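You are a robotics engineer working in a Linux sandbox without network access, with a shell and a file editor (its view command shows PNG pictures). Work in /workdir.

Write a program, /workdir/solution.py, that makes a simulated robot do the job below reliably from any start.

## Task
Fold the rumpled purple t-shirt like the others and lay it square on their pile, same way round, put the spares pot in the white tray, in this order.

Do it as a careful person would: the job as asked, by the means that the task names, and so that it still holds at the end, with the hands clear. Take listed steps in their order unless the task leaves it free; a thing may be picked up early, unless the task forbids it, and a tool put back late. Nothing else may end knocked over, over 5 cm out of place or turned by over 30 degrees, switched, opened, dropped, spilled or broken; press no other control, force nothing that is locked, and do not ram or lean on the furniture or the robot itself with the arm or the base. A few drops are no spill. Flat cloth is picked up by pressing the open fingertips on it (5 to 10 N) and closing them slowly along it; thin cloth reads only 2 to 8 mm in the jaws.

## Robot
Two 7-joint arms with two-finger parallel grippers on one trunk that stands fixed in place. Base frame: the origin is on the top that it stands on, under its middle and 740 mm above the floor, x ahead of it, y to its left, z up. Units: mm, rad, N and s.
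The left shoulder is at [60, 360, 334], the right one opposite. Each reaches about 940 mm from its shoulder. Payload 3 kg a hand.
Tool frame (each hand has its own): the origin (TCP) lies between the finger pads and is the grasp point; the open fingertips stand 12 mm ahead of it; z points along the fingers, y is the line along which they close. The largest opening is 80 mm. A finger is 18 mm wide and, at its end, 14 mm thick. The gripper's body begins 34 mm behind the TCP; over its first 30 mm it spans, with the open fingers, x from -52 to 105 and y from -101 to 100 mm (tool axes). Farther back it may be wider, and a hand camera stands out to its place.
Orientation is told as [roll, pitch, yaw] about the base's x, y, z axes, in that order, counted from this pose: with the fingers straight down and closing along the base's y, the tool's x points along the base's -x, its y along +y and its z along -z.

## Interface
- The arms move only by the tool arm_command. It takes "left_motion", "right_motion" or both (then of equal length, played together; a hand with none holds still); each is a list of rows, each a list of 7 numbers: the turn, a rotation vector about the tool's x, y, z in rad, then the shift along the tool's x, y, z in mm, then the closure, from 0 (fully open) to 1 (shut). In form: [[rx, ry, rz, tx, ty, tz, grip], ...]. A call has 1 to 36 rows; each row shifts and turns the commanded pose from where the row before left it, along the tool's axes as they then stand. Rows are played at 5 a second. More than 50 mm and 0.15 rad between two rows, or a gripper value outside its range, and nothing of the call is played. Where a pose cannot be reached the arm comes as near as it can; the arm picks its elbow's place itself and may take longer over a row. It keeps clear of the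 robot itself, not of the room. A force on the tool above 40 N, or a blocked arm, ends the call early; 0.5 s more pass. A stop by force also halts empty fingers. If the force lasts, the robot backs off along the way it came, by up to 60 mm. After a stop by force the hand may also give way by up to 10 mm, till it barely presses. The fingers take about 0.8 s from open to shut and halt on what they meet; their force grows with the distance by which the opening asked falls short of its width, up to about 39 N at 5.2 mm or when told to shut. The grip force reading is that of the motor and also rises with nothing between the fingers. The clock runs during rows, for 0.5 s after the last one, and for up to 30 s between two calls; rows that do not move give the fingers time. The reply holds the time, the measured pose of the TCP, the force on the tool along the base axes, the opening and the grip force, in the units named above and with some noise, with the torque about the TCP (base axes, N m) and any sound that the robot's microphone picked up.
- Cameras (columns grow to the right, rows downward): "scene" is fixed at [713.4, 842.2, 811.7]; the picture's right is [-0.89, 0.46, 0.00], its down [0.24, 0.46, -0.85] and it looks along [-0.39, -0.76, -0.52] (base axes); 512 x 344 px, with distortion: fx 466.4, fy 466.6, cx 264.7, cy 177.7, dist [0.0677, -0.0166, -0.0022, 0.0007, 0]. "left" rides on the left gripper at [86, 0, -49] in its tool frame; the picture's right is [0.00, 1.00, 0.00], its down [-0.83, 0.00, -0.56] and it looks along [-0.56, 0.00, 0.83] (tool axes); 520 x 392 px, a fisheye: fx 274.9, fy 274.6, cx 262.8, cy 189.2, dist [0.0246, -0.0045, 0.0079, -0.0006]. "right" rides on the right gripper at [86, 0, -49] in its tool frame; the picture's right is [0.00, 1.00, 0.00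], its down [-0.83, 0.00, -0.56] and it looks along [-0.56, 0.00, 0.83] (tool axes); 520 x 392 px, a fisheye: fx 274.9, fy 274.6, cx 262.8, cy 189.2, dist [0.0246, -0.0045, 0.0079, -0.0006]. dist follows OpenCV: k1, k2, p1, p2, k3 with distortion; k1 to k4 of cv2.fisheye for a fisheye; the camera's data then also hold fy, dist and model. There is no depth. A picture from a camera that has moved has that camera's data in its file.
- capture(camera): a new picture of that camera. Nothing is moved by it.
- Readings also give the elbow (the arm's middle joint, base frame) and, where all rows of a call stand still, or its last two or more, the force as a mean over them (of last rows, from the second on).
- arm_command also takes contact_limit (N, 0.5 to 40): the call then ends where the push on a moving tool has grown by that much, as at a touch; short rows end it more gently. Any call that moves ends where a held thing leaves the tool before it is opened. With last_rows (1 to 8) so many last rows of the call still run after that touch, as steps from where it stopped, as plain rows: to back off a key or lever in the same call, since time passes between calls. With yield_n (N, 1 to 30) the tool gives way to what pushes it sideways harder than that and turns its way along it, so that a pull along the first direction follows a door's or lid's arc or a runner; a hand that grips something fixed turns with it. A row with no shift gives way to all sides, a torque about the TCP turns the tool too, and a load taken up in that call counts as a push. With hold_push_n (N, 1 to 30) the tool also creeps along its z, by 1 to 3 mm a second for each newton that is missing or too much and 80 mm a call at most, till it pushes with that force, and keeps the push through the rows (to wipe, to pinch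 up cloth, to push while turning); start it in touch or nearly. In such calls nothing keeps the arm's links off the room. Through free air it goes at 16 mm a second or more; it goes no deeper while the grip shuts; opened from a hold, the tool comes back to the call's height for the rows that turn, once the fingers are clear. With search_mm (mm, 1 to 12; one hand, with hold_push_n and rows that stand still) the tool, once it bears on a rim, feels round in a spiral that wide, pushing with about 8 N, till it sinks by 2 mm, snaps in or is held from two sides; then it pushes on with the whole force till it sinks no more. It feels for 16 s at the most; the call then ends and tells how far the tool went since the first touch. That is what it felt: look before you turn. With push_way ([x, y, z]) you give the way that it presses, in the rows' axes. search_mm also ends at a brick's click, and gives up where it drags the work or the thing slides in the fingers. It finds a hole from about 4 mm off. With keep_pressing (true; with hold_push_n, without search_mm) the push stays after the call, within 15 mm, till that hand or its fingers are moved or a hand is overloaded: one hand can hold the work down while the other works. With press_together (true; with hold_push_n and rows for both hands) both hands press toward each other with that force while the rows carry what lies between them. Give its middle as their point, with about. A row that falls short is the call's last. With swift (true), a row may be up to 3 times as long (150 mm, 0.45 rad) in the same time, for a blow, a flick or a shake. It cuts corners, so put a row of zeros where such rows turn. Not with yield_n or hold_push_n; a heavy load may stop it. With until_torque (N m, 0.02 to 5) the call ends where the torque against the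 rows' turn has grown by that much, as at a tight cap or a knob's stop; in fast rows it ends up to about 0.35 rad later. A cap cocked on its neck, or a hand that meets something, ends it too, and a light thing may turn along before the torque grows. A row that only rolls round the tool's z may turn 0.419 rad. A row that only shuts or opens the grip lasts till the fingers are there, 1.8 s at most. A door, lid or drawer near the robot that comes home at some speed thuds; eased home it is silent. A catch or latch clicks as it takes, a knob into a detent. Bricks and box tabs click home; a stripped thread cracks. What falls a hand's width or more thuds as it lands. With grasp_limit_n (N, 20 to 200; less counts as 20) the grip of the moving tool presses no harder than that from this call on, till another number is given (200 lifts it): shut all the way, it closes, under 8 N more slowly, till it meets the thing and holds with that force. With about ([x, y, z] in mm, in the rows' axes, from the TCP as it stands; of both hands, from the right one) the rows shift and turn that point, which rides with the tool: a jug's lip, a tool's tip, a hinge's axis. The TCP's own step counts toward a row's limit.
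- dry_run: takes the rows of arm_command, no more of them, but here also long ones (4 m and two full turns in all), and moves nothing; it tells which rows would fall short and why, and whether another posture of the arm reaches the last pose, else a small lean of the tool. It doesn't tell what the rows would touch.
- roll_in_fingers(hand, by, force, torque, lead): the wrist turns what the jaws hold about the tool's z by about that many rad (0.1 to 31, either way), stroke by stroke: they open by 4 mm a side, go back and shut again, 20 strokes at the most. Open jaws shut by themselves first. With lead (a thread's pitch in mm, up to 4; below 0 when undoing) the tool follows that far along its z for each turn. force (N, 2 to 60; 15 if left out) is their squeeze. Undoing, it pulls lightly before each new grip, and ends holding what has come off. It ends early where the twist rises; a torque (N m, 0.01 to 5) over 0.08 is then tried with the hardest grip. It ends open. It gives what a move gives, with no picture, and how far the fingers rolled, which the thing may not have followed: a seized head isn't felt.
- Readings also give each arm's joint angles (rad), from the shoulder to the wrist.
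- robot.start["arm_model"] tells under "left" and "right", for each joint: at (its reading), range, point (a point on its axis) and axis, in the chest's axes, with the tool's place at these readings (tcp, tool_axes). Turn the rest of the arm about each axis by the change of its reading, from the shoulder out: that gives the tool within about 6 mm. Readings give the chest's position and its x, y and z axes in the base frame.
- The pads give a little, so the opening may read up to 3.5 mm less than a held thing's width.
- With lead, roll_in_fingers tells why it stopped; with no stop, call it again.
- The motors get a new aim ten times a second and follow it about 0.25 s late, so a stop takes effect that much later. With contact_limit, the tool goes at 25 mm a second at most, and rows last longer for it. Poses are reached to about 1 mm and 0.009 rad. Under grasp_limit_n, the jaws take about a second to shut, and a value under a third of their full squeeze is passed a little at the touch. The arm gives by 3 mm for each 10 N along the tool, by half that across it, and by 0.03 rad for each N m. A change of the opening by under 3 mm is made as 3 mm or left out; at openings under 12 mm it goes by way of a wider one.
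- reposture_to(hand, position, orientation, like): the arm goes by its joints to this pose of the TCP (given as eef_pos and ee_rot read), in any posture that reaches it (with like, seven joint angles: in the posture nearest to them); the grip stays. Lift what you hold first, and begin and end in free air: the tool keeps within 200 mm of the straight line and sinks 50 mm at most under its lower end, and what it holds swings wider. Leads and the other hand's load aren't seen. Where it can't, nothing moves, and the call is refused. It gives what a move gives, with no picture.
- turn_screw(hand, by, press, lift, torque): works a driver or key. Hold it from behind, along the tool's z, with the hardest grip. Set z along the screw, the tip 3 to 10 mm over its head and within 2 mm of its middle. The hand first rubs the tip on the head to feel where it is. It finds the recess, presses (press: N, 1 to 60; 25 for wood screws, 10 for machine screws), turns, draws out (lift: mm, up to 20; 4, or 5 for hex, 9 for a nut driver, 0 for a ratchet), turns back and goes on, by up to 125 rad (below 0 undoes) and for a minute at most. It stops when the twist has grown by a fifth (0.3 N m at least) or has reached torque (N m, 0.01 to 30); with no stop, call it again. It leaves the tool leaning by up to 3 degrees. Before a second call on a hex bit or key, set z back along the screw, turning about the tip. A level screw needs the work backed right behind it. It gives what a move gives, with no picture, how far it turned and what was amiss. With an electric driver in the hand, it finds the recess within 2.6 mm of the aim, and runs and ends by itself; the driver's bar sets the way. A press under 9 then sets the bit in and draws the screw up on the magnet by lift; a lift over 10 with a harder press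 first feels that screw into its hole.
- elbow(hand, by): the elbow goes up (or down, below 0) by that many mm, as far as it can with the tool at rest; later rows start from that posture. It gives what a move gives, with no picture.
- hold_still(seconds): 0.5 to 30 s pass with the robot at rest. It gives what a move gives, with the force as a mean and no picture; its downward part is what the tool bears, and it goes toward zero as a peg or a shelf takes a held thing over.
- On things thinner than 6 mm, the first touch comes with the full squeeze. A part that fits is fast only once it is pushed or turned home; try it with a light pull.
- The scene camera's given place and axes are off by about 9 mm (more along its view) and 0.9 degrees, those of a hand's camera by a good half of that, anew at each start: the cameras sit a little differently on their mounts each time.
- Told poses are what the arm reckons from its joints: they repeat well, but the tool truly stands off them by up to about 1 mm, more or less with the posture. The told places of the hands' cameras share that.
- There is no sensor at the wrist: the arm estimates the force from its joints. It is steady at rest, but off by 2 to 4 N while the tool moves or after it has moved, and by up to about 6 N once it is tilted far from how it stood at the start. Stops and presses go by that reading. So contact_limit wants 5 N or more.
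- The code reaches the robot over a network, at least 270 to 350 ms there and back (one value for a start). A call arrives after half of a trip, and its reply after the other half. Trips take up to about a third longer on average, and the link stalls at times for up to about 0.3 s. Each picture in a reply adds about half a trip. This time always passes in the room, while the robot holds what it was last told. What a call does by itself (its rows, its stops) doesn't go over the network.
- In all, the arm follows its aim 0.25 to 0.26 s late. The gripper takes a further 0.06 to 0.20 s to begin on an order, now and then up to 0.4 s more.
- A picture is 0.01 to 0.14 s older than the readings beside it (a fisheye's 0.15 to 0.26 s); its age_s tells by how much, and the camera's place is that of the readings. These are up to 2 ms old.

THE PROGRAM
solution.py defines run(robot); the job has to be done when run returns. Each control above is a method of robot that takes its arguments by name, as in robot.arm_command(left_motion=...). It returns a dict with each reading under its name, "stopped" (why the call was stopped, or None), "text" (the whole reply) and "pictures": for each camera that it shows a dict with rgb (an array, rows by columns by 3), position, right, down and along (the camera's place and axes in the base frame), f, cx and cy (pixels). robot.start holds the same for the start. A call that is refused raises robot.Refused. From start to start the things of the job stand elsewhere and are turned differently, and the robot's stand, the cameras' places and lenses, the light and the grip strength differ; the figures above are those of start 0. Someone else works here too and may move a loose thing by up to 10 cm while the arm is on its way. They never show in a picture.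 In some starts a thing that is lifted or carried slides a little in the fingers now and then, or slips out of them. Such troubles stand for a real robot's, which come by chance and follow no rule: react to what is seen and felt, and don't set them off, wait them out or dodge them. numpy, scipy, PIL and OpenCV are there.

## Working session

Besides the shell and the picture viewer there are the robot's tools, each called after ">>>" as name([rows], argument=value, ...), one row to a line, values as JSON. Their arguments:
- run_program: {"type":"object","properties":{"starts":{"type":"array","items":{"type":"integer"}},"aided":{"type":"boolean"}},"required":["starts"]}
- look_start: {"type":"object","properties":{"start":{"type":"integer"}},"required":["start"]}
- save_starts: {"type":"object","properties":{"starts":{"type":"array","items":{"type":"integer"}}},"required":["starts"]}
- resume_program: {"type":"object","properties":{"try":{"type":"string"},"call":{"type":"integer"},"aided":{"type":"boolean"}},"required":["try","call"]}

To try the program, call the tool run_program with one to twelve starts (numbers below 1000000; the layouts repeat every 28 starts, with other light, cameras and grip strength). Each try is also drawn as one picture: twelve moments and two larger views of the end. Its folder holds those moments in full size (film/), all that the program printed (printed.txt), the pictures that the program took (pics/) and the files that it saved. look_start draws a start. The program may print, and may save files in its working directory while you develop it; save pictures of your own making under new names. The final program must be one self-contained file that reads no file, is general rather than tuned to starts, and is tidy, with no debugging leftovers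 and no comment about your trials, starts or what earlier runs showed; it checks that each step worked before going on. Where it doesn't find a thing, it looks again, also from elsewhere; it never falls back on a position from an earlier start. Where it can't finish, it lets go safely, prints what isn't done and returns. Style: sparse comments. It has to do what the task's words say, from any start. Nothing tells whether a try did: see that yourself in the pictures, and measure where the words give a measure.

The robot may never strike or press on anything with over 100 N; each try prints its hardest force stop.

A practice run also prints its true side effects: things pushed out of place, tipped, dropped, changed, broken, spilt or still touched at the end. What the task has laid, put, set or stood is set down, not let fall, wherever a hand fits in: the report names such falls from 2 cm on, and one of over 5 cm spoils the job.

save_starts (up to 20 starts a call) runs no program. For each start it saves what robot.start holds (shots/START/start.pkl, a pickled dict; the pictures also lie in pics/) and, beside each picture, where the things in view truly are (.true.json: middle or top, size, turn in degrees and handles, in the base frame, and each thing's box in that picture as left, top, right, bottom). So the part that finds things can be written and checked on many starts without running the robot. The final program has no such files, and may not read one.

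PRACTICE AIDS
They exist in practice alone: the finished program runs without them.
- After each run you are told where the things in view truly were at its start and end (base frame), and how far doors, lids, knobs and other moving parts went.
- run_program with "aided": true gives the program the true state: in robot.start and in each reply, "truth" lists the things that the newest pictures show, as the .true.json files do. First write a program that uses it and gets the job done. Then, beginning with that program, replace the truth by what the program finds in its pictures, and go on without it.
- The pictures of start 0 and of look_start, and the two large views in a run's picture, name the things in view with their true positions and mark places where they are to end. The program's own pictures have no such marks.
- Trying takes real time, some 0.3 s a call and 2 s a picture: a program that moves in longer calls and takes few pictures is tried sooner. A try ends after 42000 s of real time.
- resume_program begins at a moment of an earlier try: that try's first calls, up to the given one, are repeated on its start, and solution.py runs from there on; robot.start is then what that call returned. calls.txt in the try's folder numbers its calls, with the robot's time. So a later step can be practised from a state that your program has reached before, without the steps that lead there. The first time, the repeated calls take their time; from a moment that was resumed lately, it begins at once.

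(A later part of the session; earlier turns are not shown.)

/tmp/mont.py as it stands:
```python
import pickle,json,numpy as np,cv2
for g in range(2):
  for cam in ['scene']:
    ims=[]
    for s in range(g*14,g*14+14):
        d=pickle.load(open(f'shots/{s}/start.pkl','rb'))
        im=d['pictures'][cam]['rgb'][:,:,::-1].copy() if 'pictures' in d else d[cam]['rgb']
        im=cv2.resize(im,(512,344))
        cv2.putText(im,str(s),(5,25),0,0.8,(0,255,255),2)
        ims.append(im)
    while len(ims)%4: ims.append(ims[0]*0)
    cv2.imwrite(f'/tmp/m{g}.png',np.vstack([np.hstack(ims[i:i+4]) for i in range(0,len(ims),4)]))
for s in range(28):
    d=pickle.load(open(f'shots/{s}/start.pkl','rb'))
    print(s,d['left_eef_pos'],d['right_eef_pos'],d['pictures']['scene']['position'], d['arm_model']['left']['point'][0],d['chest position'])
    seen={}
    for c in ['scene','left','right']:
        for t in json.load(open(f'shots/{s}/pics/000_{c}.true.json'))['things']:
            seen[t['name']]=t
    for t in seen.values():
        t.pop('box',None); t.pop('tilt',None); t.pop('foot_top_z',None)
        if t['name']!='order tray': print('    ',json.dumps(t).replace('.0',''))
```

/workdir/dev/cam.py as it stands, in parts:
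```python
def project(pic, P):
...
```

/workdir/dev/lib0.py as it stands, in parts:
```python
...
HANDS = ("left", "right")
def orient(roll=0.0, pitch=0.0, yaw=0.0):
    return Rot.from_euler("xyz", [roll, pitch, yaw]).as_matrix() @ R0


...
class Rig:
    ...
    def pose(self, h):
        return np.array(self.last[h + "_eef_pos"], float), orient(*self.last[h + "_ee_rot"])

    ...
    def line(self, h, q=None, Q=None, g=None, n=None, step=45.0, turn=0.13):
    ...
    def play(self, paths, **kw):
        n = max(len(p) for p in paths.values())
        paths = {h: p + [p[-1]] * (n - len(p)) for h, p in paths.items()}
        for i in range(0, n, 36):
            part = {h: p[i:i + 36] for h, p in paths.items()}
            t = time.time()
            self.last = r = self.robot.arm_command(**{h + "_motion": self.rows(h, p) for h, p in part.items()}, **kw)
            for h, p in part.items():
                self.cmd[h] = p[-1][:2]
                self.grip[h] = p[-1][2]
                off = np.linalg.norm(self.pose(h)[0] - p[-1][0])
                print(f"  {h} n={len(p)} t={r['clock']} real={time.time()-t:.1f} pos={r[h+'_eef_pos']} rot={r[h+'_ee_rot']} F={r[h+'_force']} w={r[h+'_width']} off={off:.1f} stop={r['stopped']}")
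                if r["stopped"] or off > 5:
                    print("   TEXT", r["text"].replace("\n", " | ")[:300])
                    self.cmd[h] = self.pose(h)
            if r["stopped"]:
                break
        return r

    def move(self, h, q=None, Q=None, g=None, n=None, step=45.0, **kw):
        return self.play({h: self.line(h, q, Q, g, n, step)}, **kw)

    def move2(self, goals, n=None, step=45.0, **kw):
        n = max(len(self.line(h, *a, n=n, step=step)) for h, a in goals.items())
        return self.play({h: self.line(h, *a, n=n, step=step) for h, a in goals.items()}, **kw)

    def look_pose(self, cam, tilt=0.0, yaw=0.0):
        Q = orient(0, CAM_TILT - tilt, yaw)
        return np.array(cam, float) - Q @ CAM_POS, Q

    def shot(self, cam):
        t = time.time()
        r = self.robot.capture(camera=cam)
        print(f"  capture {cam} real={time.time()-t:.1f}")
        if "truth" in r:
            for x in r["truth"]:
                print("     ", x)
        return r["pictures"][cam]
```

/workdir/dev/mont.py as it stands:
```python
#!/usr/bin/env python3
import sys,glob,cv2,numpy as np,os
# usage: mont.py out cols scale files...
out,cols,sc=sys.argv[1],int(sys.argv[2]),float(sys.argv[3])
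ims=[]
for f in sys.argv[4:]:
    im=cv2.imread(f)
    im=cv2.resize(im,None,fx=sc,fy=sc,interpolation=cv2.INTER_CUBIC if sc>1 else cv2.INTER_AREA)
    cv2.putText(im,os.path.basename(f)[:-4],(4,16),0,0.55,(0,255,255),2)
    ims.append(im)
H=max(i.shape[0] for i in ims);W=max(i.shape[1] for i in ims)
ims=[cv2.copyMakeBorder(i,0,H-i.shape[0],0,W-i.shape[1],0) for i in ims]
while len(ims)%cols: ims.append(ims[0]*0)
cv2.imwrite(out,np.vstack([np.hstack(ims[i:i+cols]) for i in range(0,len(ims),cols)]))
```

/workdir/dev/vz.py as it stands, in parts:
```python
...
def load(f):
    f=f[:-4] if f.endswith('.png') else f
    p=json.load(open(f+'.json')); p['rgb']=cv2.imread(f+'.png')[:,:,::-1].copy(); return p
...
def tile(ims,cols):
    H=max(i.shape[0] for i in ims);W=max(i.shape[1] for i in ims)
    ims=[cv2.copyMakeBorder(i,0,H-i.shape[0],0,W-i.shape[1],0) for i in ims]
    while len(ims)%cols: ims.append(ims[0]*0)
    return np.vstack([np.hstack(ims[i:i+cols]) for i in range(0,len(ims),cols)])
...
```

```bash
cd /workdir/dev; python3 - <<'E'
s=open('lib0.py').read()
s=s.replace('''                print(f"  {h} n''','''                log(f"  {h} n''').replace('''                    print("   TEXT", r["text"].replace("\\n", " | ")[:300])''','''                    log("   TEXT", [l for l in r["text"].split("\\n") if ":" not in l or not l.startswith(("left_", "right_", "chest", "clock"))])''')
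a=s.index('    def shot(self, cam):')
s=s[:a]+'''    def shot(self, cam):
        t = time.time()
        r = self.robot.capture(camera=cam)
        log(f"  capture {cam} t={r['clock']} real={time.time()-t:.1f}")
        for x in r.get("truth", []):
            if x["name"] == "purple t-shirt":
                self.truth = x
                log("      ", x["own_corners"], "neck", x["neck"], "open", x["lies_open"], "top", x["top_z"])
        return r["pictures"][cam]


def log(*a):
    with open("log.txt", "a") as f:
        print(*a, file=f)


d2r = np.radians
'''
open('lib0.py','w').write(s)
E
cat > e4.py <<'E'

def run(robot):
    g = Rig(robot)
    t = [x for x in robot.start["truth"] if x["name"] == "purple t-shirt"][0]
    c, s = np.array(t["centre"][:2]), np.array(t["own_corners"][3][:2])
    a = np.arctan2(*(s - c)[::-1]) - np.arctan2(-123, 4)
    p = s + np.array([[np.cos(a), -np.sin(a)], [np.sin(a), np.cos(a)]]) @ [10, 7]
    y = c[1]
    g.move2({"left": ([420, y + 420, 330], orient(0, d2r(-56), d2r(-90))), "right": ([*p, 120], orient(0, 0, d2r(90) + a), 0.4)})
    g.play({"right": g.line("right", [*p, 22]) })
    g.move("right", [*p, 11.5], n=2)
    g.move("right", g=1.0, n=5)
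    g.move("right", [340, y, 630], orient(0, 0, d2r(90)), step=40)
    g.move("left", [340, y + 330, 380], orient(0, d2r(-56), d2r(-90)))
    g.shot("left")
    for yaw in (150, 210):
        g.move("right", None, orient(0, 0, d2r(yaw)))
        g.shot("left")
E
cat lib0.py cam.py e4.py > ../solution.py
```

```text
(no output)
```

>>> run_program(starts=[0,2,4,10], aided=true)

```text
start 0: the program crashed; ended at 16 s after 7 calls; force stops 0; side effects: order tee is still touched; picture: runs/007_start0/film.png
truly, at the start (base frame, mm): purple t-shirt middle [244.0, 104.0, 22.0], its own corners (two of the hem, then the upper outer ends) [[299.0, 110.0, 3.0], [238.0, 100.0, 2.0], [232.0, 173.0, 1.0], [248.0, -19.0, 2.0]], the middle of its top edge [189.0, 86.0, 2.0], 22% lying open; spares pot middle [40.0, -150.0, 17.0], turned 95.0 degrees; order tray top [315.0, -341.0, 4.0], turned -136.0 degrees; white tray middle [315.0, -341.0, 11.0], turned -136.0 degrees
truly, at the end (base frame, mm): purple t-shirt middle [337.0, 134.0, 357.0], its own corners (two of the hem, then the upper outer ends) [[320.0, 146.0, 282.0], [375.0, 116.0, 131.0], [291.0, 140.0, 167.0], [339.0, 100.0, 622.0]], the middle of its top edge [313.0, 54.0, 397.0], 15% lying open; spares pot middle [40.0, -150.0, 17.0], turned 95.0 degrees; order tray top [315.0, -341.0, 4.0], turned -136.0 degrees; folded purple t-shirt middle [275.0, 485.0, 31.0], turned 91.0 degrees; folded purple t-shirt middle [265.0, 481.0, 10.0], turned 89.0 degrees
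Traceback (most recent call last):
  File "solution.py", line 155, in run
    g.shot("left")
    ~~~~~~^^^^^^^^
  File "solution.py", line 81, in shot
    log(f"  capture {cam} t={r['clock']} real={time.time()-t:.1f}")
                             ~^^^^^^^^^
KeyError: 'clock'

start 2: the program crashed; ended at 17 s after 7 calls; force stops 0; side effects: order tee is still touched; picture: runs/007_start2/film.png
truly, at the start (base frame, mm): purple t-shirt middle [313.0, 123.0, 22.0], its own corners (two of the hem, then the upper outer ends) [[358.0, 156.0, 3.0], [310.0, 116.0, 2.0], [268.0, 176.0, 1.0], [380.0, 19.0, 1.0]], the middle of its top edge [276.0, 79.0, 2.0], 22% lying open; spares pot middle [52.0, -177.0, 17.0], turned -151.0 degrees; order tray top [277.0, -146.0, 4.0], turned -162.0 degrees; white tray middle [277.0, -146.0, 11.0], turned -162.0 degrees
truly, at the end (base frame, mm): purple t-shirt middle [339.0, 151.0, 358.0], its own corners (two of the hem, then the upper outer ends) [[318.0, 172.0, 286.0], [372.0, 120.0, 133.0], [292.0, 166.0, 168.0], [339.0, 118.0, 618.0]], the middle of its top edge [313.0, 72.0, 397.0], 14% lying open; spares pot middle [52.0, -177.0, 17.0], turned -151.0 degrees; order tray top [277.0, -146.0, 4.0], turned -162.0 degrees; folded purple t-shirt middle [275.0, 485.0, 31.0], turned 91.0 degrees; folded purple t-shirt middle [265.0, 481.0, 10.0], turned 89.0 degrees
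Traceback (most recent call last):
  File "solution.py", line 155, in run
    g.shot("left")
    ~~~~~~^^^^^^^^
  File "solution.py", line 81, in shot
    log(f"  capture {cam} t={r['clock']} real={time.time()-t:.1f}")
                             ~^^^^^^^^^
KeyError: 'clock'

start 4: the program crashed; ended at 11 s after 7 calls; force stops 0; side effects: none; picture: runs/007_start4/film.png
truly, at the start (base frame, mm): purple t-shirt middle [252.0, -136.0, 22.0], its own corners (two of the hem, then the upper outer ends) [[303.0, -112.0, 3.0], [248.0, -142.0, 2.0], [219.0, -74.0, 1.0], [297.0, -250.0, 2.0]], the middle of its top edge [207.0, -171.0, 2.0], 22% lying open; spares pot middle [251.0, -412.0, 17.0], turned -67.0 degrees; order tray top [132.0, -645.0, 4.0], turned 135.0 degrees; white tray middle [132.0, -645.0, 11.0], turned 135.0 degrees
truly, at the end (base frame, mm): purple t-shirt middle [252.0, -136.0, 22.0], its own corners (two of the hem, then the upper outer ends) [[303.0, -112.0, 3.0], [248.0, -142.0, 2.0], [219.0, -74.0, 1.0], [297.0, -250.0, 2.0]], the middle of its top edge [207.0, -171.0, 2.0], 22% lying open; spares pot middle [251.0, -412.0, 17.0], turned -67.0 degrees; order tray top [132.0, -645.0, 4.0], turned 135.0 degrees; white tray middle [132.0, -645.0, 11.0], turned 135.0 degrees; folded purple t-shirt middle [275.0, 185.0, 31.0], turned 91.0 degrees; folded purple t-shirt middle [265.0, 181.0, 10.0], turned 89.0 degrees
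Traceback (most recent call last):
  File "solution.py", line 155, in run
    g.shot("left")
    ~~~~~~^^^^^^^^
  File "solution.py", line 81, in shot
    log(f"  capture {cam} t={r['clock']} real={time.time()-t:.1f}")
                             ~^^^^^^^^^
KeyError: 'clock'

start 10: the program crashed; ended at 17 s after 7 calls; force stops 0; side effects: order tee is still touched; picture: runs/007_start10/film.png
truly, at the start (base frame, mm): purple t-shirt middle [302.0, 28.0, 22.0], its own corners (two of the hem, then the upper outer ends) [[357.0, 41.0, 3.0], [297.0, 23.0, 2.0], [283.0, 96.0, 1.0], [322.0, -93.0, 2.0]], the middle of its top edge [250.0, 3.0, 2.0], 22% lying open; spares pot middle [104.0, -170.0, 17.0], turned -29.0 degrees; order tray top [342.0, -178.0, 4.0], turned 96.0 degrees; white tray middle [342.0, -178.0, 11.0], turned 96.0 degrees
truly, at the end (base frame, mm): purple t-shirt middle [341.0, 56.0, 359.0], its own corners (two of the hem, then the upper outer ends) [[323.0, 86.0, 289.0], [377.0, 29.0, 135.0], [296.0, 65.0, 168.0], [339.0, 21.0, 618.0]], the middle of its top edge [316.0, -25.0, 397.0], 14% lying open; spares pot middle [104.0, -170.0, 17.0], turned -29.0 degrees; order tray top [342.0, -178.0, 4.0], turned 96.0 degrees; folded purple t-shirt middle [275.0, 485.0, 31.0], turned 91.0 degrees; folded purple t-shirt middle [265.0, 481.0, 10.0], turned 89.0 degrees
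Traceback (most recent call last):
  File "solution.py", line 155, in run
    g.shot("left")
    ~~~~~~^^^^^^^^
  File "solution.py", line 81, in shot
    log(f"  capture {cam} t={r['clock']} real={time.time()-t:.1f}")
                             ~^^^^^^^^^
KeyError: 'clock'
```

```bash
cd /workdir/runs; cut -c1-170 007_start0/log.txt; for s in 2 4 10; do grep -A1 capture 007_start$s/log.txt | tail -1; grep -o "real=[0-9.]*" 007_start$s/log.txt | cut -d= -f2 | awk '{s+=$1} END{print s}'; done; cd ../dev; python3 - <<'E'
from vz import *
import glob,re
ims=[]
for s in [0,2,4,10]:
    tr=[eval(l.split('neck')[0]) for l in open(f'../runs/007_start{s}/log.txt') if 'neck' in l]
    for f,t in zip(sorted(glob.glob(f'../runs/007_start{s}/pics/*left.png'))[1:],tr):
        p=load(f); im=cv2.resize(p['rgb'][:,:,::-1],None,fx=2,fy=2,interpolation=cv2.INTER_CUBIC)
        for i,u in enumerate(project(p,t)): cv2.circle(im,tuple((u*2).astype(int)),4,[(0,0,255),(0,255,255),(0,255,0),(255,255,0)][i],-1)
        ims.append(im[::-1,::-1][:,360:680].copy())
cv2.imwrite('/tmp/a.png',tile(ims,6))
E
```

```text
  left n=14 t=4.0 real=2.6 pos=[420.0, 523.7, 329.7] rot=[-0.005, -0.979, -1.569] F=[-0.2, 4.1, -4.6] w=80.0 off=0.4 stop=None
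  right n=14 t=4.0 real=2.6 pos=[257.6, -11.7, 119.5] rot=[0.0, 0.0, 1.569] F=[0.5, -2.8, -0.6] w=47.0 off=0.7 stop=None
  right n=3 t=5.4 real=10.4 pos=[258.1, -11.7, 22.0] rot=[0.002, 0.0, 1.569] F=[0.1, -0.8, 0.1] w=47.0 off=0.3 stop=None
  right n=2 t=6.6 real=15.6 pos=[258.6, -11.2, 13.9] rot=[-0.004, -0.005, 1.569] F=[-0.3, -1.7, 11.2] w=46.8 off=2.6 stop=None
  right n=5 t=9.2 real=40.8 pos=[259.0, -10.8, 14.3] rot=[-0.007, -0.004, 1.569] F=[0.9, -1.0, 9.0] w=3.6 off=3.2 stop=None
  right n=16 t=13.4 real=48.2 pos=[339.8, 105.5, 630.8] rot=[-0.004, 0.004, 1.569] F=[-0.1, -1.9, -0.3] w=3.6 off=1.7 stop=None
  left n=3 t=14.8 real=10.9 pos=[340.1, 433.7, 380.2] rot=[-0.003, -0.976, -1.567] F=[-0.3, 2.1, -4.4] w=80.0 off=0.4 stop=None
132.8
8.5
149.5Traceback (most recent call last):
  File "<stdin>", line 10, in <module>
  File "/workdir/dev/vz.py", line 21, in tile
    H=max(i.shape[0] for i in ims);W=max(i.shape[1] for i in ims)
ValueError: max() iterable argument is empty
```

View /tmp/a.png

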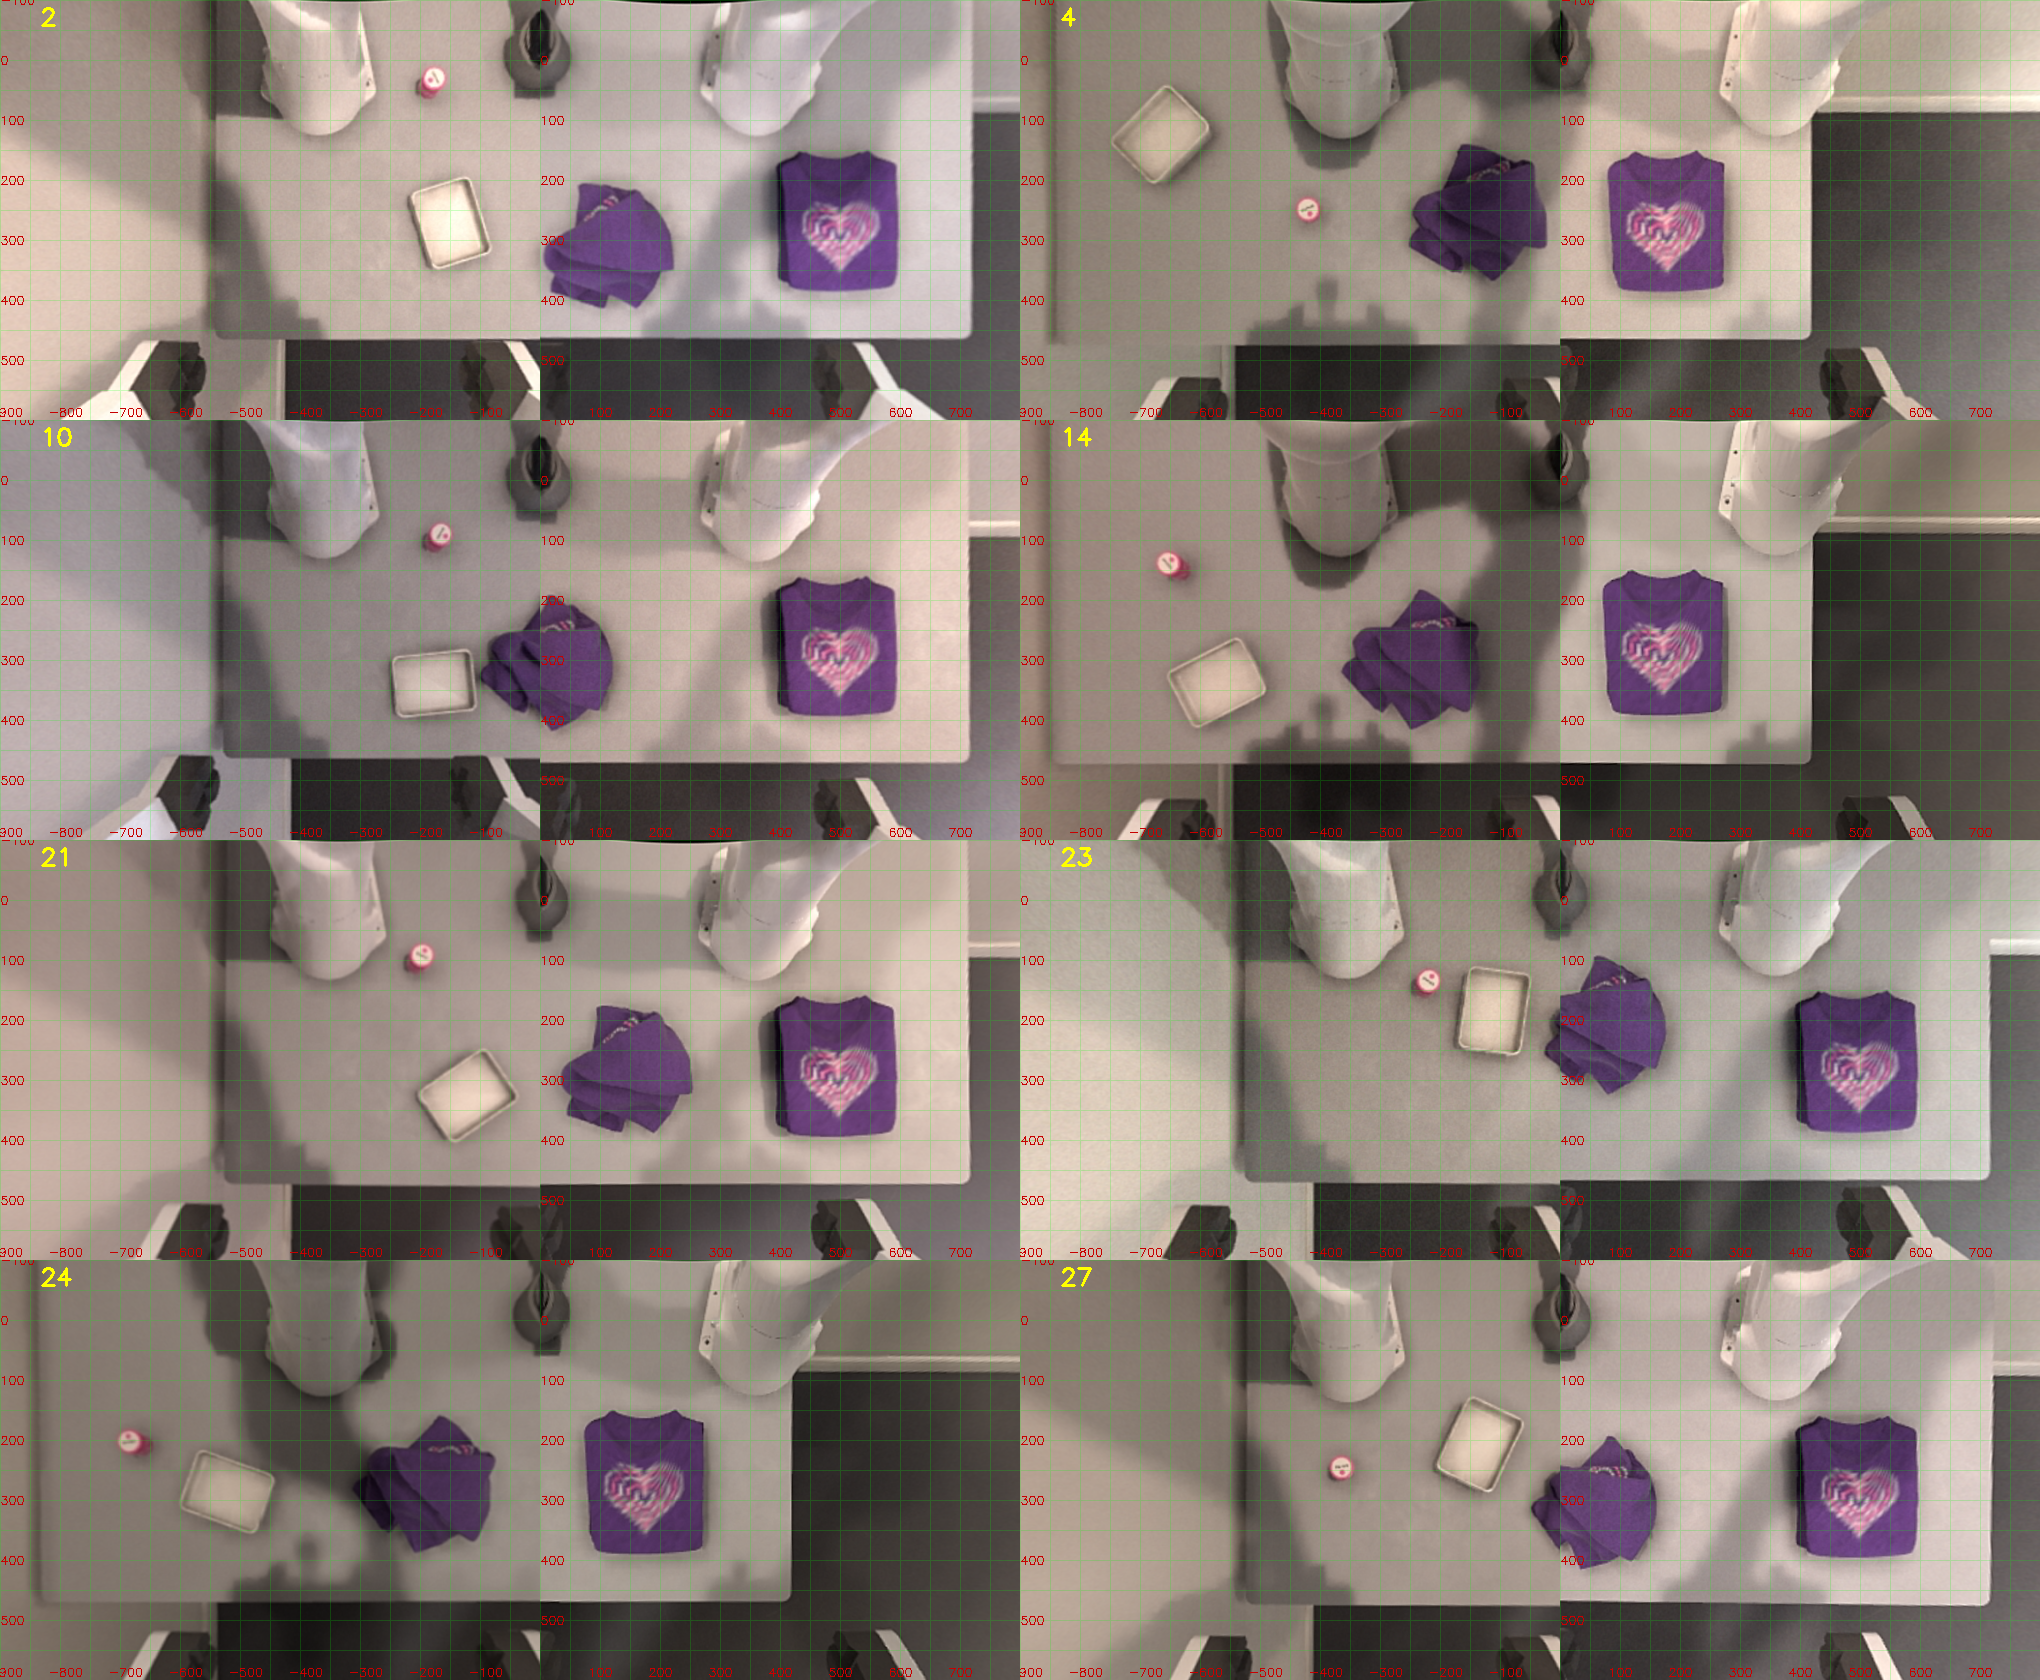

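```bash
cd /workdir/runs; cut -c1-420 007_start4/log.txt; cd ../dev; sed -i "s/ t={r\['clock'\]} real={time.time()-t:.1f}\")$/ real={time.time()-t:.1f}\")/" lib0.py; grep -n "capture" lib0.py
cat > e5.py <<'E'

def run(robot):
    g = Rig(robot)
    log(robot.start.keys())
    g.last = robot.hold_still(seconds=0.5); g.cmd = {h: g.pose(h) for h in HANDS}
    g.shot("left")
    for yaw in (150, 210, 30, -30):
        g.move("right", None, orient(0, 0, d2r(90))) if yaw == 30 else None
        g.move("right", None, orient(0, 0, d2r(yaw)))
        g.shot("left")
E
cat lib0.py cam.py e5.py > ../solution.py; rm /tmp/a.png
```

```text
  left n=15 t=2.2 real=1.5 pos=[511.4, 56.3, 334.5] rot=[-0.192, -0.304, -0.454] F=[-2.0, -2.1, 0.9] w=80.1 off=245.4 stop=None
   TEXT ['right hand out of reach, approached as far as the arm can: row 5 (row 5: joint 2, 4 at its end (1 is at the shoulder); short by 13.0 mm and 0.035 rad)', "left joints allow a turn about the tool's z of: [3.665, -2.269]", "right joints allow a turn about the tool's z of: [0.0, -1.047]"]
  right n=15 t=2.2 real=1.5 pos=[140.8, -535.5, 281.5] rot=[0.007, 0.002, 0.599] F=[-1.5, -0.4, -0.5] w=71.0 off=374.2 stop=None
   TEXT ['right hand out of reach, approached as far as the arm can: row 5 (row 5: joint 2, 4 at its end (1 is at the shoulder); short by 13.0 mm and 0.035 rad)', "left joints allow a turn about the tool's z of: [3.665, -2.269]", "right joints allow a turn about the tool's z of: [0.0, -1.047]"]
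  right n=10 t=3.8 real=0.9 pos=[140.7, -535.7, 281.4] rot=[0.007, 0.0, 0.597] F=[-1.7, 0.0, -0.7] w=47.9 off=425.9 stop=None
   TEXT ['right hand out of reach, approached as far as the arm can: row 1 (row 1: joint 2, 4 at its end (1 is at the shoulder); short by 43.0 mm and 0.0 rad)', "right joints allow a turn about the tool's z of: [0.0, -1.047]"]
  right n=10 t=4.8 real=0.6 pos=[140.7, -535.7, 281.4] rot=[0.007, 0.0, 0.597] F=[-1.7, 0.0, -0.6] w=47.9 off=432.4 stop=None
   TEXT ['right hand out of reach, approached as far as the arm can: row 1 (row 1: joint 2, 4 at its end (1 is at the shoulder); short by 43.0 mm and 0.0 rad)', "right joints allow a turn about the tool's z of: [0.0, -1.047]"]
  right n=5 t=6.8 real=1.2 pos=[140.7, -535.6, 281.3] rot=[0.007, 0.0, 0.597] F=[-1.7, -0.1, -0.6] w=0.0 off=0.1 stop=None
  right n=15 t=7.9 real=1.1 pos=[140.7, -535.7, 281.3] rot=[0.007, 0.0, 0.597] F=[-1.7, -0.1, -0.6] w=0.0 off=566.6 stop=None
   TEXT ["right hand out of reach, approached as far as the arm can: row 1 (row 1: the arm would meet the robot's body; short by 38.0 mm and 0.07 rad)", "right joints allow a turn about the tool's z of: [0.0, -1.047]"]
  left n=10 t=10.7 real=1.7 pos=[339.0, 193.0, 380.2] rot=[0.007, -0.975, -1.574] F=[-0.3, -1.8, 0.0] w=80.1 off=1.4 stop=None
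80:        r = self.robot.capture(camera=cam)
81:        log(f"  capture {cam} real={time.time()-t:.1f}")
```

>>> resume_program(try="007_start0", call=6, aided=true)

```text
start 0: the program ran to its end; ended at 34 s after 11 calls; force stops 0; side effects: order tee is still touched; picture: runs/008_start0/film.png
truly, at the start (base frame, mm): purple t-shirt middle [244.0, 104.0, 22.0], its own corners (two of the hem, then the upper outer ends) [[299.0, 110.0, 3.0], [238.0, 100.0, 2.0], [232.0, 173.0, 1.0], [248.0, -19.0, 2.0]], the middle of its top edge [189.0, 86.0, 2.0], 22% lying open; spares pot middle [40.0, -150.0, 17.0], turned 95.0 degrees; order tray top [315.0, -341.0, 4.0], turned -136.0 degrees; white tray middle [315.0, -341.0, 11.0], turned -136.0 degrees
truly, at the end (base frame, mm): purple t-shirt middle [362.0, 97.0, 355.0], its own corners (two of the hem, then the upper outer ends) [[387.0, 96.0, 281.0], [317.0, 92.0, 129.0], [398.0, 125.0, 165.0], [337.0, 107.0, 622.0]], the middle of its top edge [325.0, 171.0, 397.0], 15% lying open; spares pot middle [40.0, -150.0, 17.0], turned 95.0 degrees; order tray top [315.0, -341.0, 4.0], turned -136.0 degrees; folded purple t-shirt middle [275.0, 485.0, 31.0], turned 91.0 degrees; folded purple t-shirt middle [265.0, 481.0, 10.0], turned 89.0 degrees
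```

```bash
cd /workdir/dev; cat > hangview.py <<'E'
from vz import *
import glob,re,sys
ims=[]
for d in sys.argv[1:]:
    tr=[eval(l.split('neck')[0])+[eval(l.split('neck')[1].split('open')[0])] for l in open(f'{d}/log.txt') if ' neck ' in l]
    fs=[f for f in sorted(glob.glob(f'{d}/pics/*left.png')) if '000_' not in f]
    for f,t in zip(fs,tr):
        p=load(f); im=cv2.resize(p['rgb'][:,:,::-1],None,fx=2,fy=2,interpolation=cv2.INTER_CUBIC)
        for i,u in enumerate(project(p,t)): cv2.circle(im,tuple((u*2).astype(int)),4,[(0,0,255),(0,255,255),(0,255,0),(255,255,0),(255,255,255)][i],-1)
        ims.append(im[::-1,::-1][:,360:680].copy())
cv2.imwrite('/tmp/a.png',tile(ims,6))
E
ls ../runs | tail -1; d=../runs/$(ls ../runs | tail -1); cut -c1-170 $d/log.txt; python3 hangview.py $d
```

```text
008_start0
dict_keys(['stopped', 'text', 'clock', 'left_eef_pos', 'left_ee_rot', 'left_force', 'left_torque', 'left_width', 'left_finger_force', 'left_joint angles', 'left_elbow', '
  capture left real=2.2
       [[321.0, 146.0, 282.0], [376.0, 110.0, 131.0], [291.0, 140.0, 167.0], [339.0, 100.0, 622.0]] neck [312.0, 54.0, 397.0] open 0.14 top 639.0
  right n=9 t=19.3 real=17.0 pos=[339.5, 105.2, 631.6] rot=[0.002, -0.007, 2.618] F=[-0.6, -1.2, -1.2] w=3.6 off=1.0 stop=None
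  capture left real=2.2
       [[296.0, 107.0, 282.0], [352.0, 134.0, 131.0], [286.0, 79.0, 167.0], [345.0, 101.0, 622.0]] neck [369.0, 52.0, 397.0] open 0.14 top 640.0
  right n=9 t=22.4 real=16.2 pos=[340.1, 105.1, 630.5] rot=[0.002, -0.004, -2.616] F=[-0.5, 0.3, -0.2] w=3.6 off=0.7 stop=None
  capture left real=2.7
       [[315.0, 69.0, 281.0], [327.0, 130.0, 130.0], [333.0, 45.0, 166.0], [346.0, 108.0, 622.0]] neck [402.0, 100.0, 396.0] open 0.14 top 639.0
  right n=17 t=27.3 real=29.8 pos=[339.9, 105.3, 630.7] rot=[0.004, 0.002, 1.577] F=[0.2, -1.3, -0.2] w=3.4 off=0.5 stop=None
  right n=9 t=29.9 real=17.7 pos=[339.8, 105.0, 630.8] rot=[0.0, 0.004, 0.527] F=[-0.6, -1.6, -0.7] w=3.4 off=0.5 stop=None
  capture left real=2.1
       [[379.0, 136.0, 281.0], [341.0, 77.0, 128.0], [367.0, 162.0, 164.0], [336.0, 104.0, 622.0]] neck [279.0, 135.0, 396.0] open 0.14 top 639.0
  right n=9 t=33.0 real=16.8 pos=[339.6, 105.3, 631.4] rot=[0.0, 0.004, -0.517] F=[1.3, -1.8, -0.3] w=3.4 off=0.8 stop=None
  capture left real=3.0
       [[385.0, 92.0, 280.0], [313.0, 89.0, 128.0], [397.0, 119.0, 164.0], [338.0, 107.0, 622.0]] neck [328.0, 172.0, 397.0] open 0.14 top 639.0
```

View /tmp/a.png

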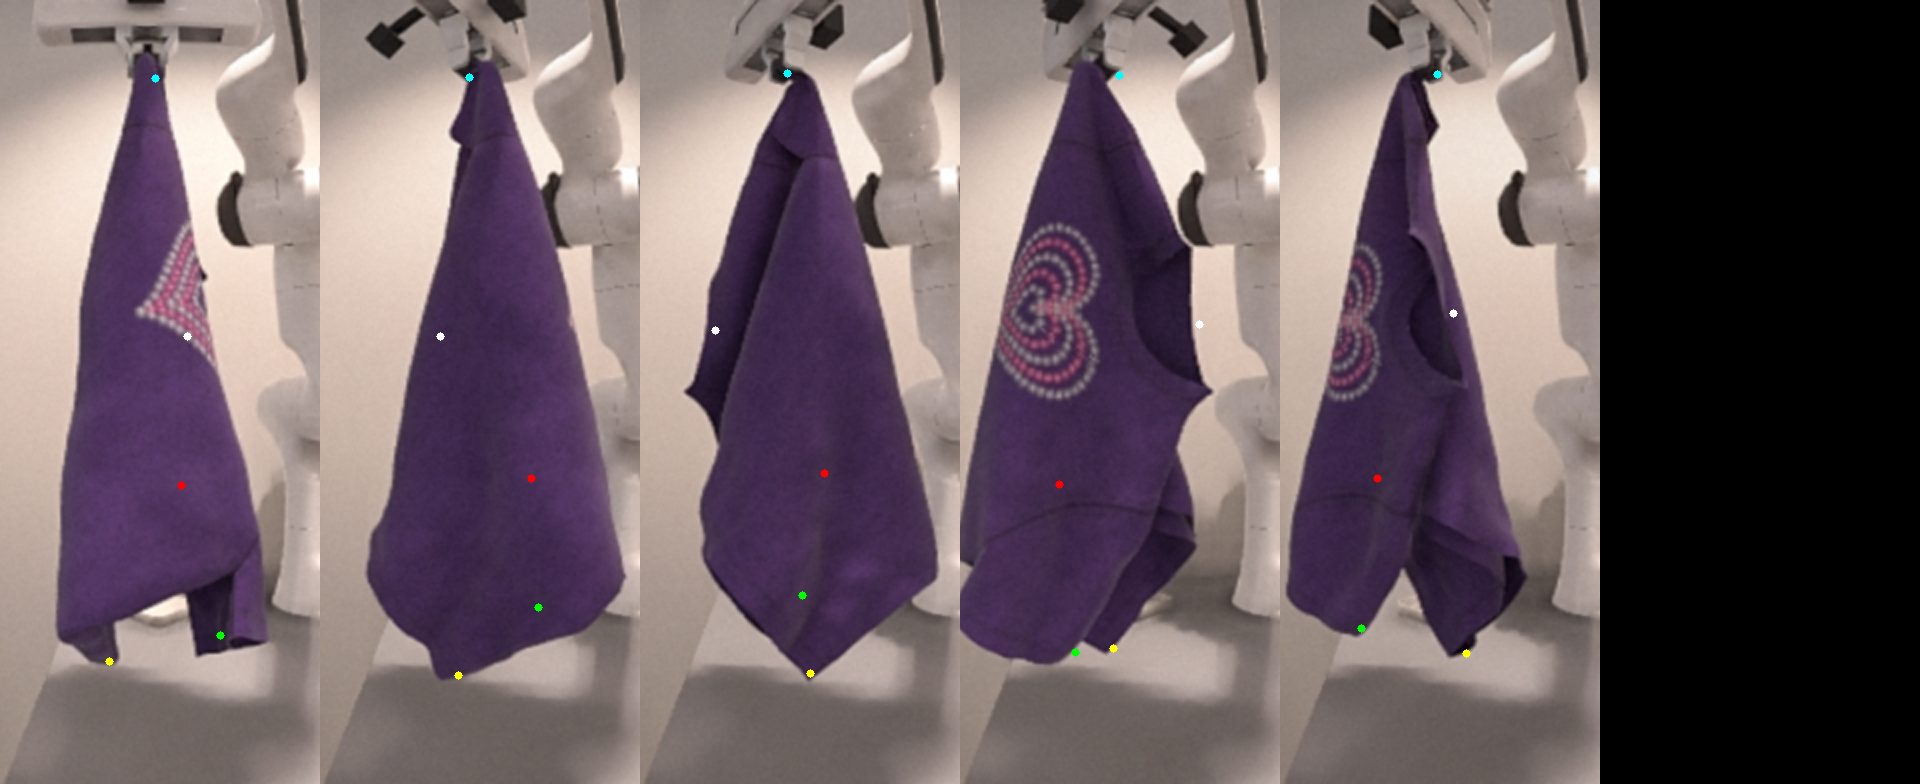

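```bash
cd /workdir/dev; cat >> lib0.py <<'E'


def chain(g, h, way):
    """way: list of (pos, rot, grip, n); returns the path without playing it."""
    keep = g.cmd[h], g.grip[h]
    out = []
    for w in way:
        out += g.line(h, *w)
        g.cmd[h], g.grip[h] = out[-1][:2], out[-1][2]
    g.cmd[h], g.grip[h] = keep
    return out


def chain2(g, ways, step=45.0):
    keep = dict(g.cmd), dict(g.grip)
    out = {h: [] for h in HANDS}
    for w in ways:
        a = {h: (tuple(w.get(h, ())) + (None,) * 3)[:3] for h in HANDS}
        n = max(len(g.line(h, *a[h], n=w.get("n"), step=step)) for h in HANDS)
        for h in HANDS:
            out[h] += g.line(h, *a[h], n=n, step=step)
            g.cmd[h], g.grip[h] = out[h][-1][:2], out[h][-1][2]
    g.cmd, g.grip = keep
    return out
E
cat > e6.py <<'E'

def run(robot):
    g = Rig(robot)
    g.move2({"right": (None, orient(0, 0, d2r(150))), "left": ([350, 330, 170], orient(0, d2r(-90), d2r(-90)))})
    g.shot("left")
    p = np.array(g.truth["own_corners"][1]) + [0, 0, 16]
    g.move("left", p + [0, 80, 0])
    g.shot("left")
    g.play({"left": chain(g, "left", [(p, None, None, 3), (None, None, 1.0, 4)])})
    g.shot("left")
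    D = np.linalg.norm(g.cmd["left"][0] - g.cmd["right"][0])
    log("D", D)
    ways = []
    m0 = (g.cmd["left"][0] + g.cmd["right"][0]) / 2
    for s in np.linspace(0, 1, 5)[1:]:
        a = s * np.pi / 2
        m = m0 + (np.array([420, 130, 400]) - m0) * s
        e = np.array([0, np.sin(a), -np.cos(a)]) * (D - 5) / 2
        ways.append({"left": (m + e, orient(0, d2r(-90) * (1 - s), d2r(-90))), "right": (m - e, orient(0, 0, d2r(150 - 60 * s)))})
    g.play(chain2(g, ways))
    g.shot("left"); g.shot("right"); g.shot("scene")
    yl, yr = g.cmd["left"][0][1], g.cmd["right"][0][1]
    g.play(chain2(g, [{"left": ([420, yl, 330],), "right": ([420, yr, 330],)}, {"left": ([260, yl, 170],), "right": ([200, yr, 170],)},
                      {"left": ([270, yl - 20, 70],), "right": ([160, yr + 20, 40],)}], step=35))
    g.shot("left"); g.shot("right")
    g.move("right", g=0.3, n=2)
    g.play({"right": chain(g, "right", [([200, yr, 200],), g.look_pose([330, 30, 450])])})
    g.shot("right")
E
cat lib0.py cam.py e6.py > ../solution.py; rm /tmp/a.png
```

```text
(no output)
```

>>> resume_program(try="007_start0", call=6, aided=true)

```text
start 0: the program ran to its end; ended at 43 s after 16 calls; force stops 0; side effects: order tee is still touched; picture: runs/009_start0/film.png
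truly, at the start (base frame, mm): purple t-shirt middle [244.0, 104.0, 22.0], its own corners (two of the hem, then the upper outer ends) [[299.0, 110.0, 3.0], [238.0, 100.0, 2.0], [232.0, 173.0, 1.0], [248.0, -19.0, 2.0]], the middle of its top edge [189.0, 86.0, 2.0], 22% lying open; spares pot middle [40.0, -150.0, 17.0], turned 95.0 degrees; order tray top [315.0, -341.0, 4.0], turned -136.0 degrees; white tray middle [315.0, -341.0, 11.0], turned -136.0 degrees
truly, at the end (base frame, mm): purple t-shirt middle [299.0, 204.0, 43.0], its own corners (two of the hem, then the upper outer ends) [[355.0, 229.0, 6.0], [302.0, 386.0, 230.0], [436.0, 295.0, 2.0], [258.0, -44.0, 2.0]], the middle of its top edge [298.0, 90.0, 2.0], 34% lying open; spares pot middle [40.0, -150.0, 17.0], turned 95.0 degrees; order tray top [315.0, -341.0, 4.0], turned -136.0 degrees; folded purple t-shirt middle [275.0, 485.0, 31.0], turned 91.0 degrees; folded purple t-shirt middle [265.0, 481.0, 10.0], turned 89.0 degrees; white tray middle [315.0, -341.0, 11.0], turned -136.0 degrees
```

```bash
cd /workdir/dev; cat > last.sh <<'E'
#!/bin/bash
# last.sh [cols scale] : log and pictures of the newest run
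d=/workdir/runs/$(ls /workdir/runs | tail -1); echo $d
sed -e 's/ stop=None//' -e 's/rot=\[[^]]*\] //' $d/log.txt | grep -v "capture" | cut -c1-${W:-230}
/workdir/dev/mont.py /tmp/a.png ${1:-3} ${2:-1.0} $(ls $d/pics/*.png | grep -v /000_)
E
chmod +x last.sh; ./last.sh
```

```text
/workdir/runs/009_start0
  right n=9 t=17.6 real=17.3 pos=[339.9, 105.0, 630.8] F=[0.3, -0.7, -0.4] w=3.6 off=0.9
  left n=9 t=17.6 real=17.3 pos=[349.3, 329.0, 170.2] F=[0.9, 3.4, -5.1] w=80.0 off=1.2
       [[298.0, 109.0, 281.0], [355.0, 134.0, 130.0], [287.0, 82.0, 166.0], [345.0, 101.0, 622.0]] neck [369.0, 51.0, 397.0] open 0.15 top 639.0
  left n=3 t=19.5 real=7.6 pos=[355.0, 213.1, 146.3] F=[0.8, 3.9, -4.1] w=80.0 off=0.9
       [[296.0, 111.0, 281.0], [357.0, 134.0, 130.0], [283.0, 84.0, 166.0], [345.0, 101.0, 622.0]] neck [365.0, 49.0, 397.0] open 0.15 top 639.0
  left n=7 t=28.3 real=51.0 pos=[355.2, 133.1, 146.3] F=[1.1, 2.5, -4.6] w=2.7 off=1.0
       [[296.0, 112.0, 281.0], [353.0, 147.0, 128.0], [282.0, 85.0, 166.0], [345.0, 101.0, 622.0]] neck [363.0, 46.0, 397.0] open 0.14 top 639.0
D 485.6005045302157
  left n=16 t=32.9 real=29.9 pos=[420.3, 370.2, 400.5] F=[-0.1, 0.9, -1.7] w=2.7 off=0.6
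  right n=16 t=32.9 real=29.9 pos=[420.0, -110.0, 399.4] F=[1.1, -1.3, 0.0] w=3.6 off=0.7
       [[441.0, 175.0, 175.0], [417.0, 387.0, 414.0], [402.0, 259.0, 103.0], [419.0, -115.0, 390.0]] neck [411.0, 16.0, 178.0] open 0.19 top 418.0
       [[445.0, 175.0, 175.0], [417.0, 387.0, 414.0], [410.0, 260.0, 103.0], [419.0, -115.0, 390.0]] neck [416.0, 16.0, 177.0] open 0.19 top 418.0
       [[443.0, 175.0, 175.0], [417.0, 387.0, 414.0], [407.0, 260.0, 103.0], [419.0, -115.0, 390.0]] neck [413.0, 16.0, 177.0] open 0.19 top 418.0
  left n=14 t=38.0 real=24.5 pos=[307.0, 368.9, 215.9] F=[0.9, 1.2, -1.7] w=2.7 off=151.7
   TEXT ["left hand out of reach, approached as far as the arm can: row 8 (row 8: the arm would meet the robot's body; short by 8.0 mm and 0.0 rad)", "left joints allow a turn about the tool's z of: [0.175, -2.793]", "right joints
  right n=14 t=38.0 real=24.5 pos=[255.0, -109.9, 209.8] F=[1.6, -0.5, 0.9] w=3.6 off=195.6
   TEXT ["left hand out of reach, approached as far as the arm can: row 8 (row 8: the arm would meet the robot's body; short by 8.0 mm and 0.0 rad)", "left joints allow a turn about the tool's z of: [0.175, -2.793]", "right joints
       [[332.0, 170.0, 6.0], [303.0, 386.0, 230.0], [398.0, 255.0, 3.0], [254.0, -115.0, 201.0]] neck [310.0, 15.0, 3.0] open 0.3 top 234.0
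       [[332.0, 170.0, 6.0], [303.0, 386.0, 230.0], [398.0, 255.0, 3.0], [254.0, -115.0, 201.0]] neck [310.0, 15.0, 3.0] open 0.3 top 234.0
  right n=2 t=40.8 real=13.5 pos=[255.2, -109.7, 209.9] F=[1.7, -1.0, 1.0] w=56.5 off=0.3
  right n=15 t=42.7 real=11.5 pos=[252.4, -110.4, 208.8] F=[1.3, -0.7, 1.1] w=56.5 off=240.3 stop=stopped in row 2 (right hand): the arm was blocked (upper arm on something outside); the commanded pose is now the measured one
   TEXT ["right joints allow a turn about the tool's z of: [3.665, -3.665]", 'the right upper arm leant on something, up to 21 N', 'stops so far: 1', 'stopped in row 2 (right hand): the arm was blocked (upper arm on something outs
       [[355.0, 229.0, 6.0], [302.0, 386.0, 230.0], [436.0, 295.0, 2.0], [258.0, -44.0, 2.0]] neck [298.0, 90.0, 2.0] open 0.34 top 233.0
```

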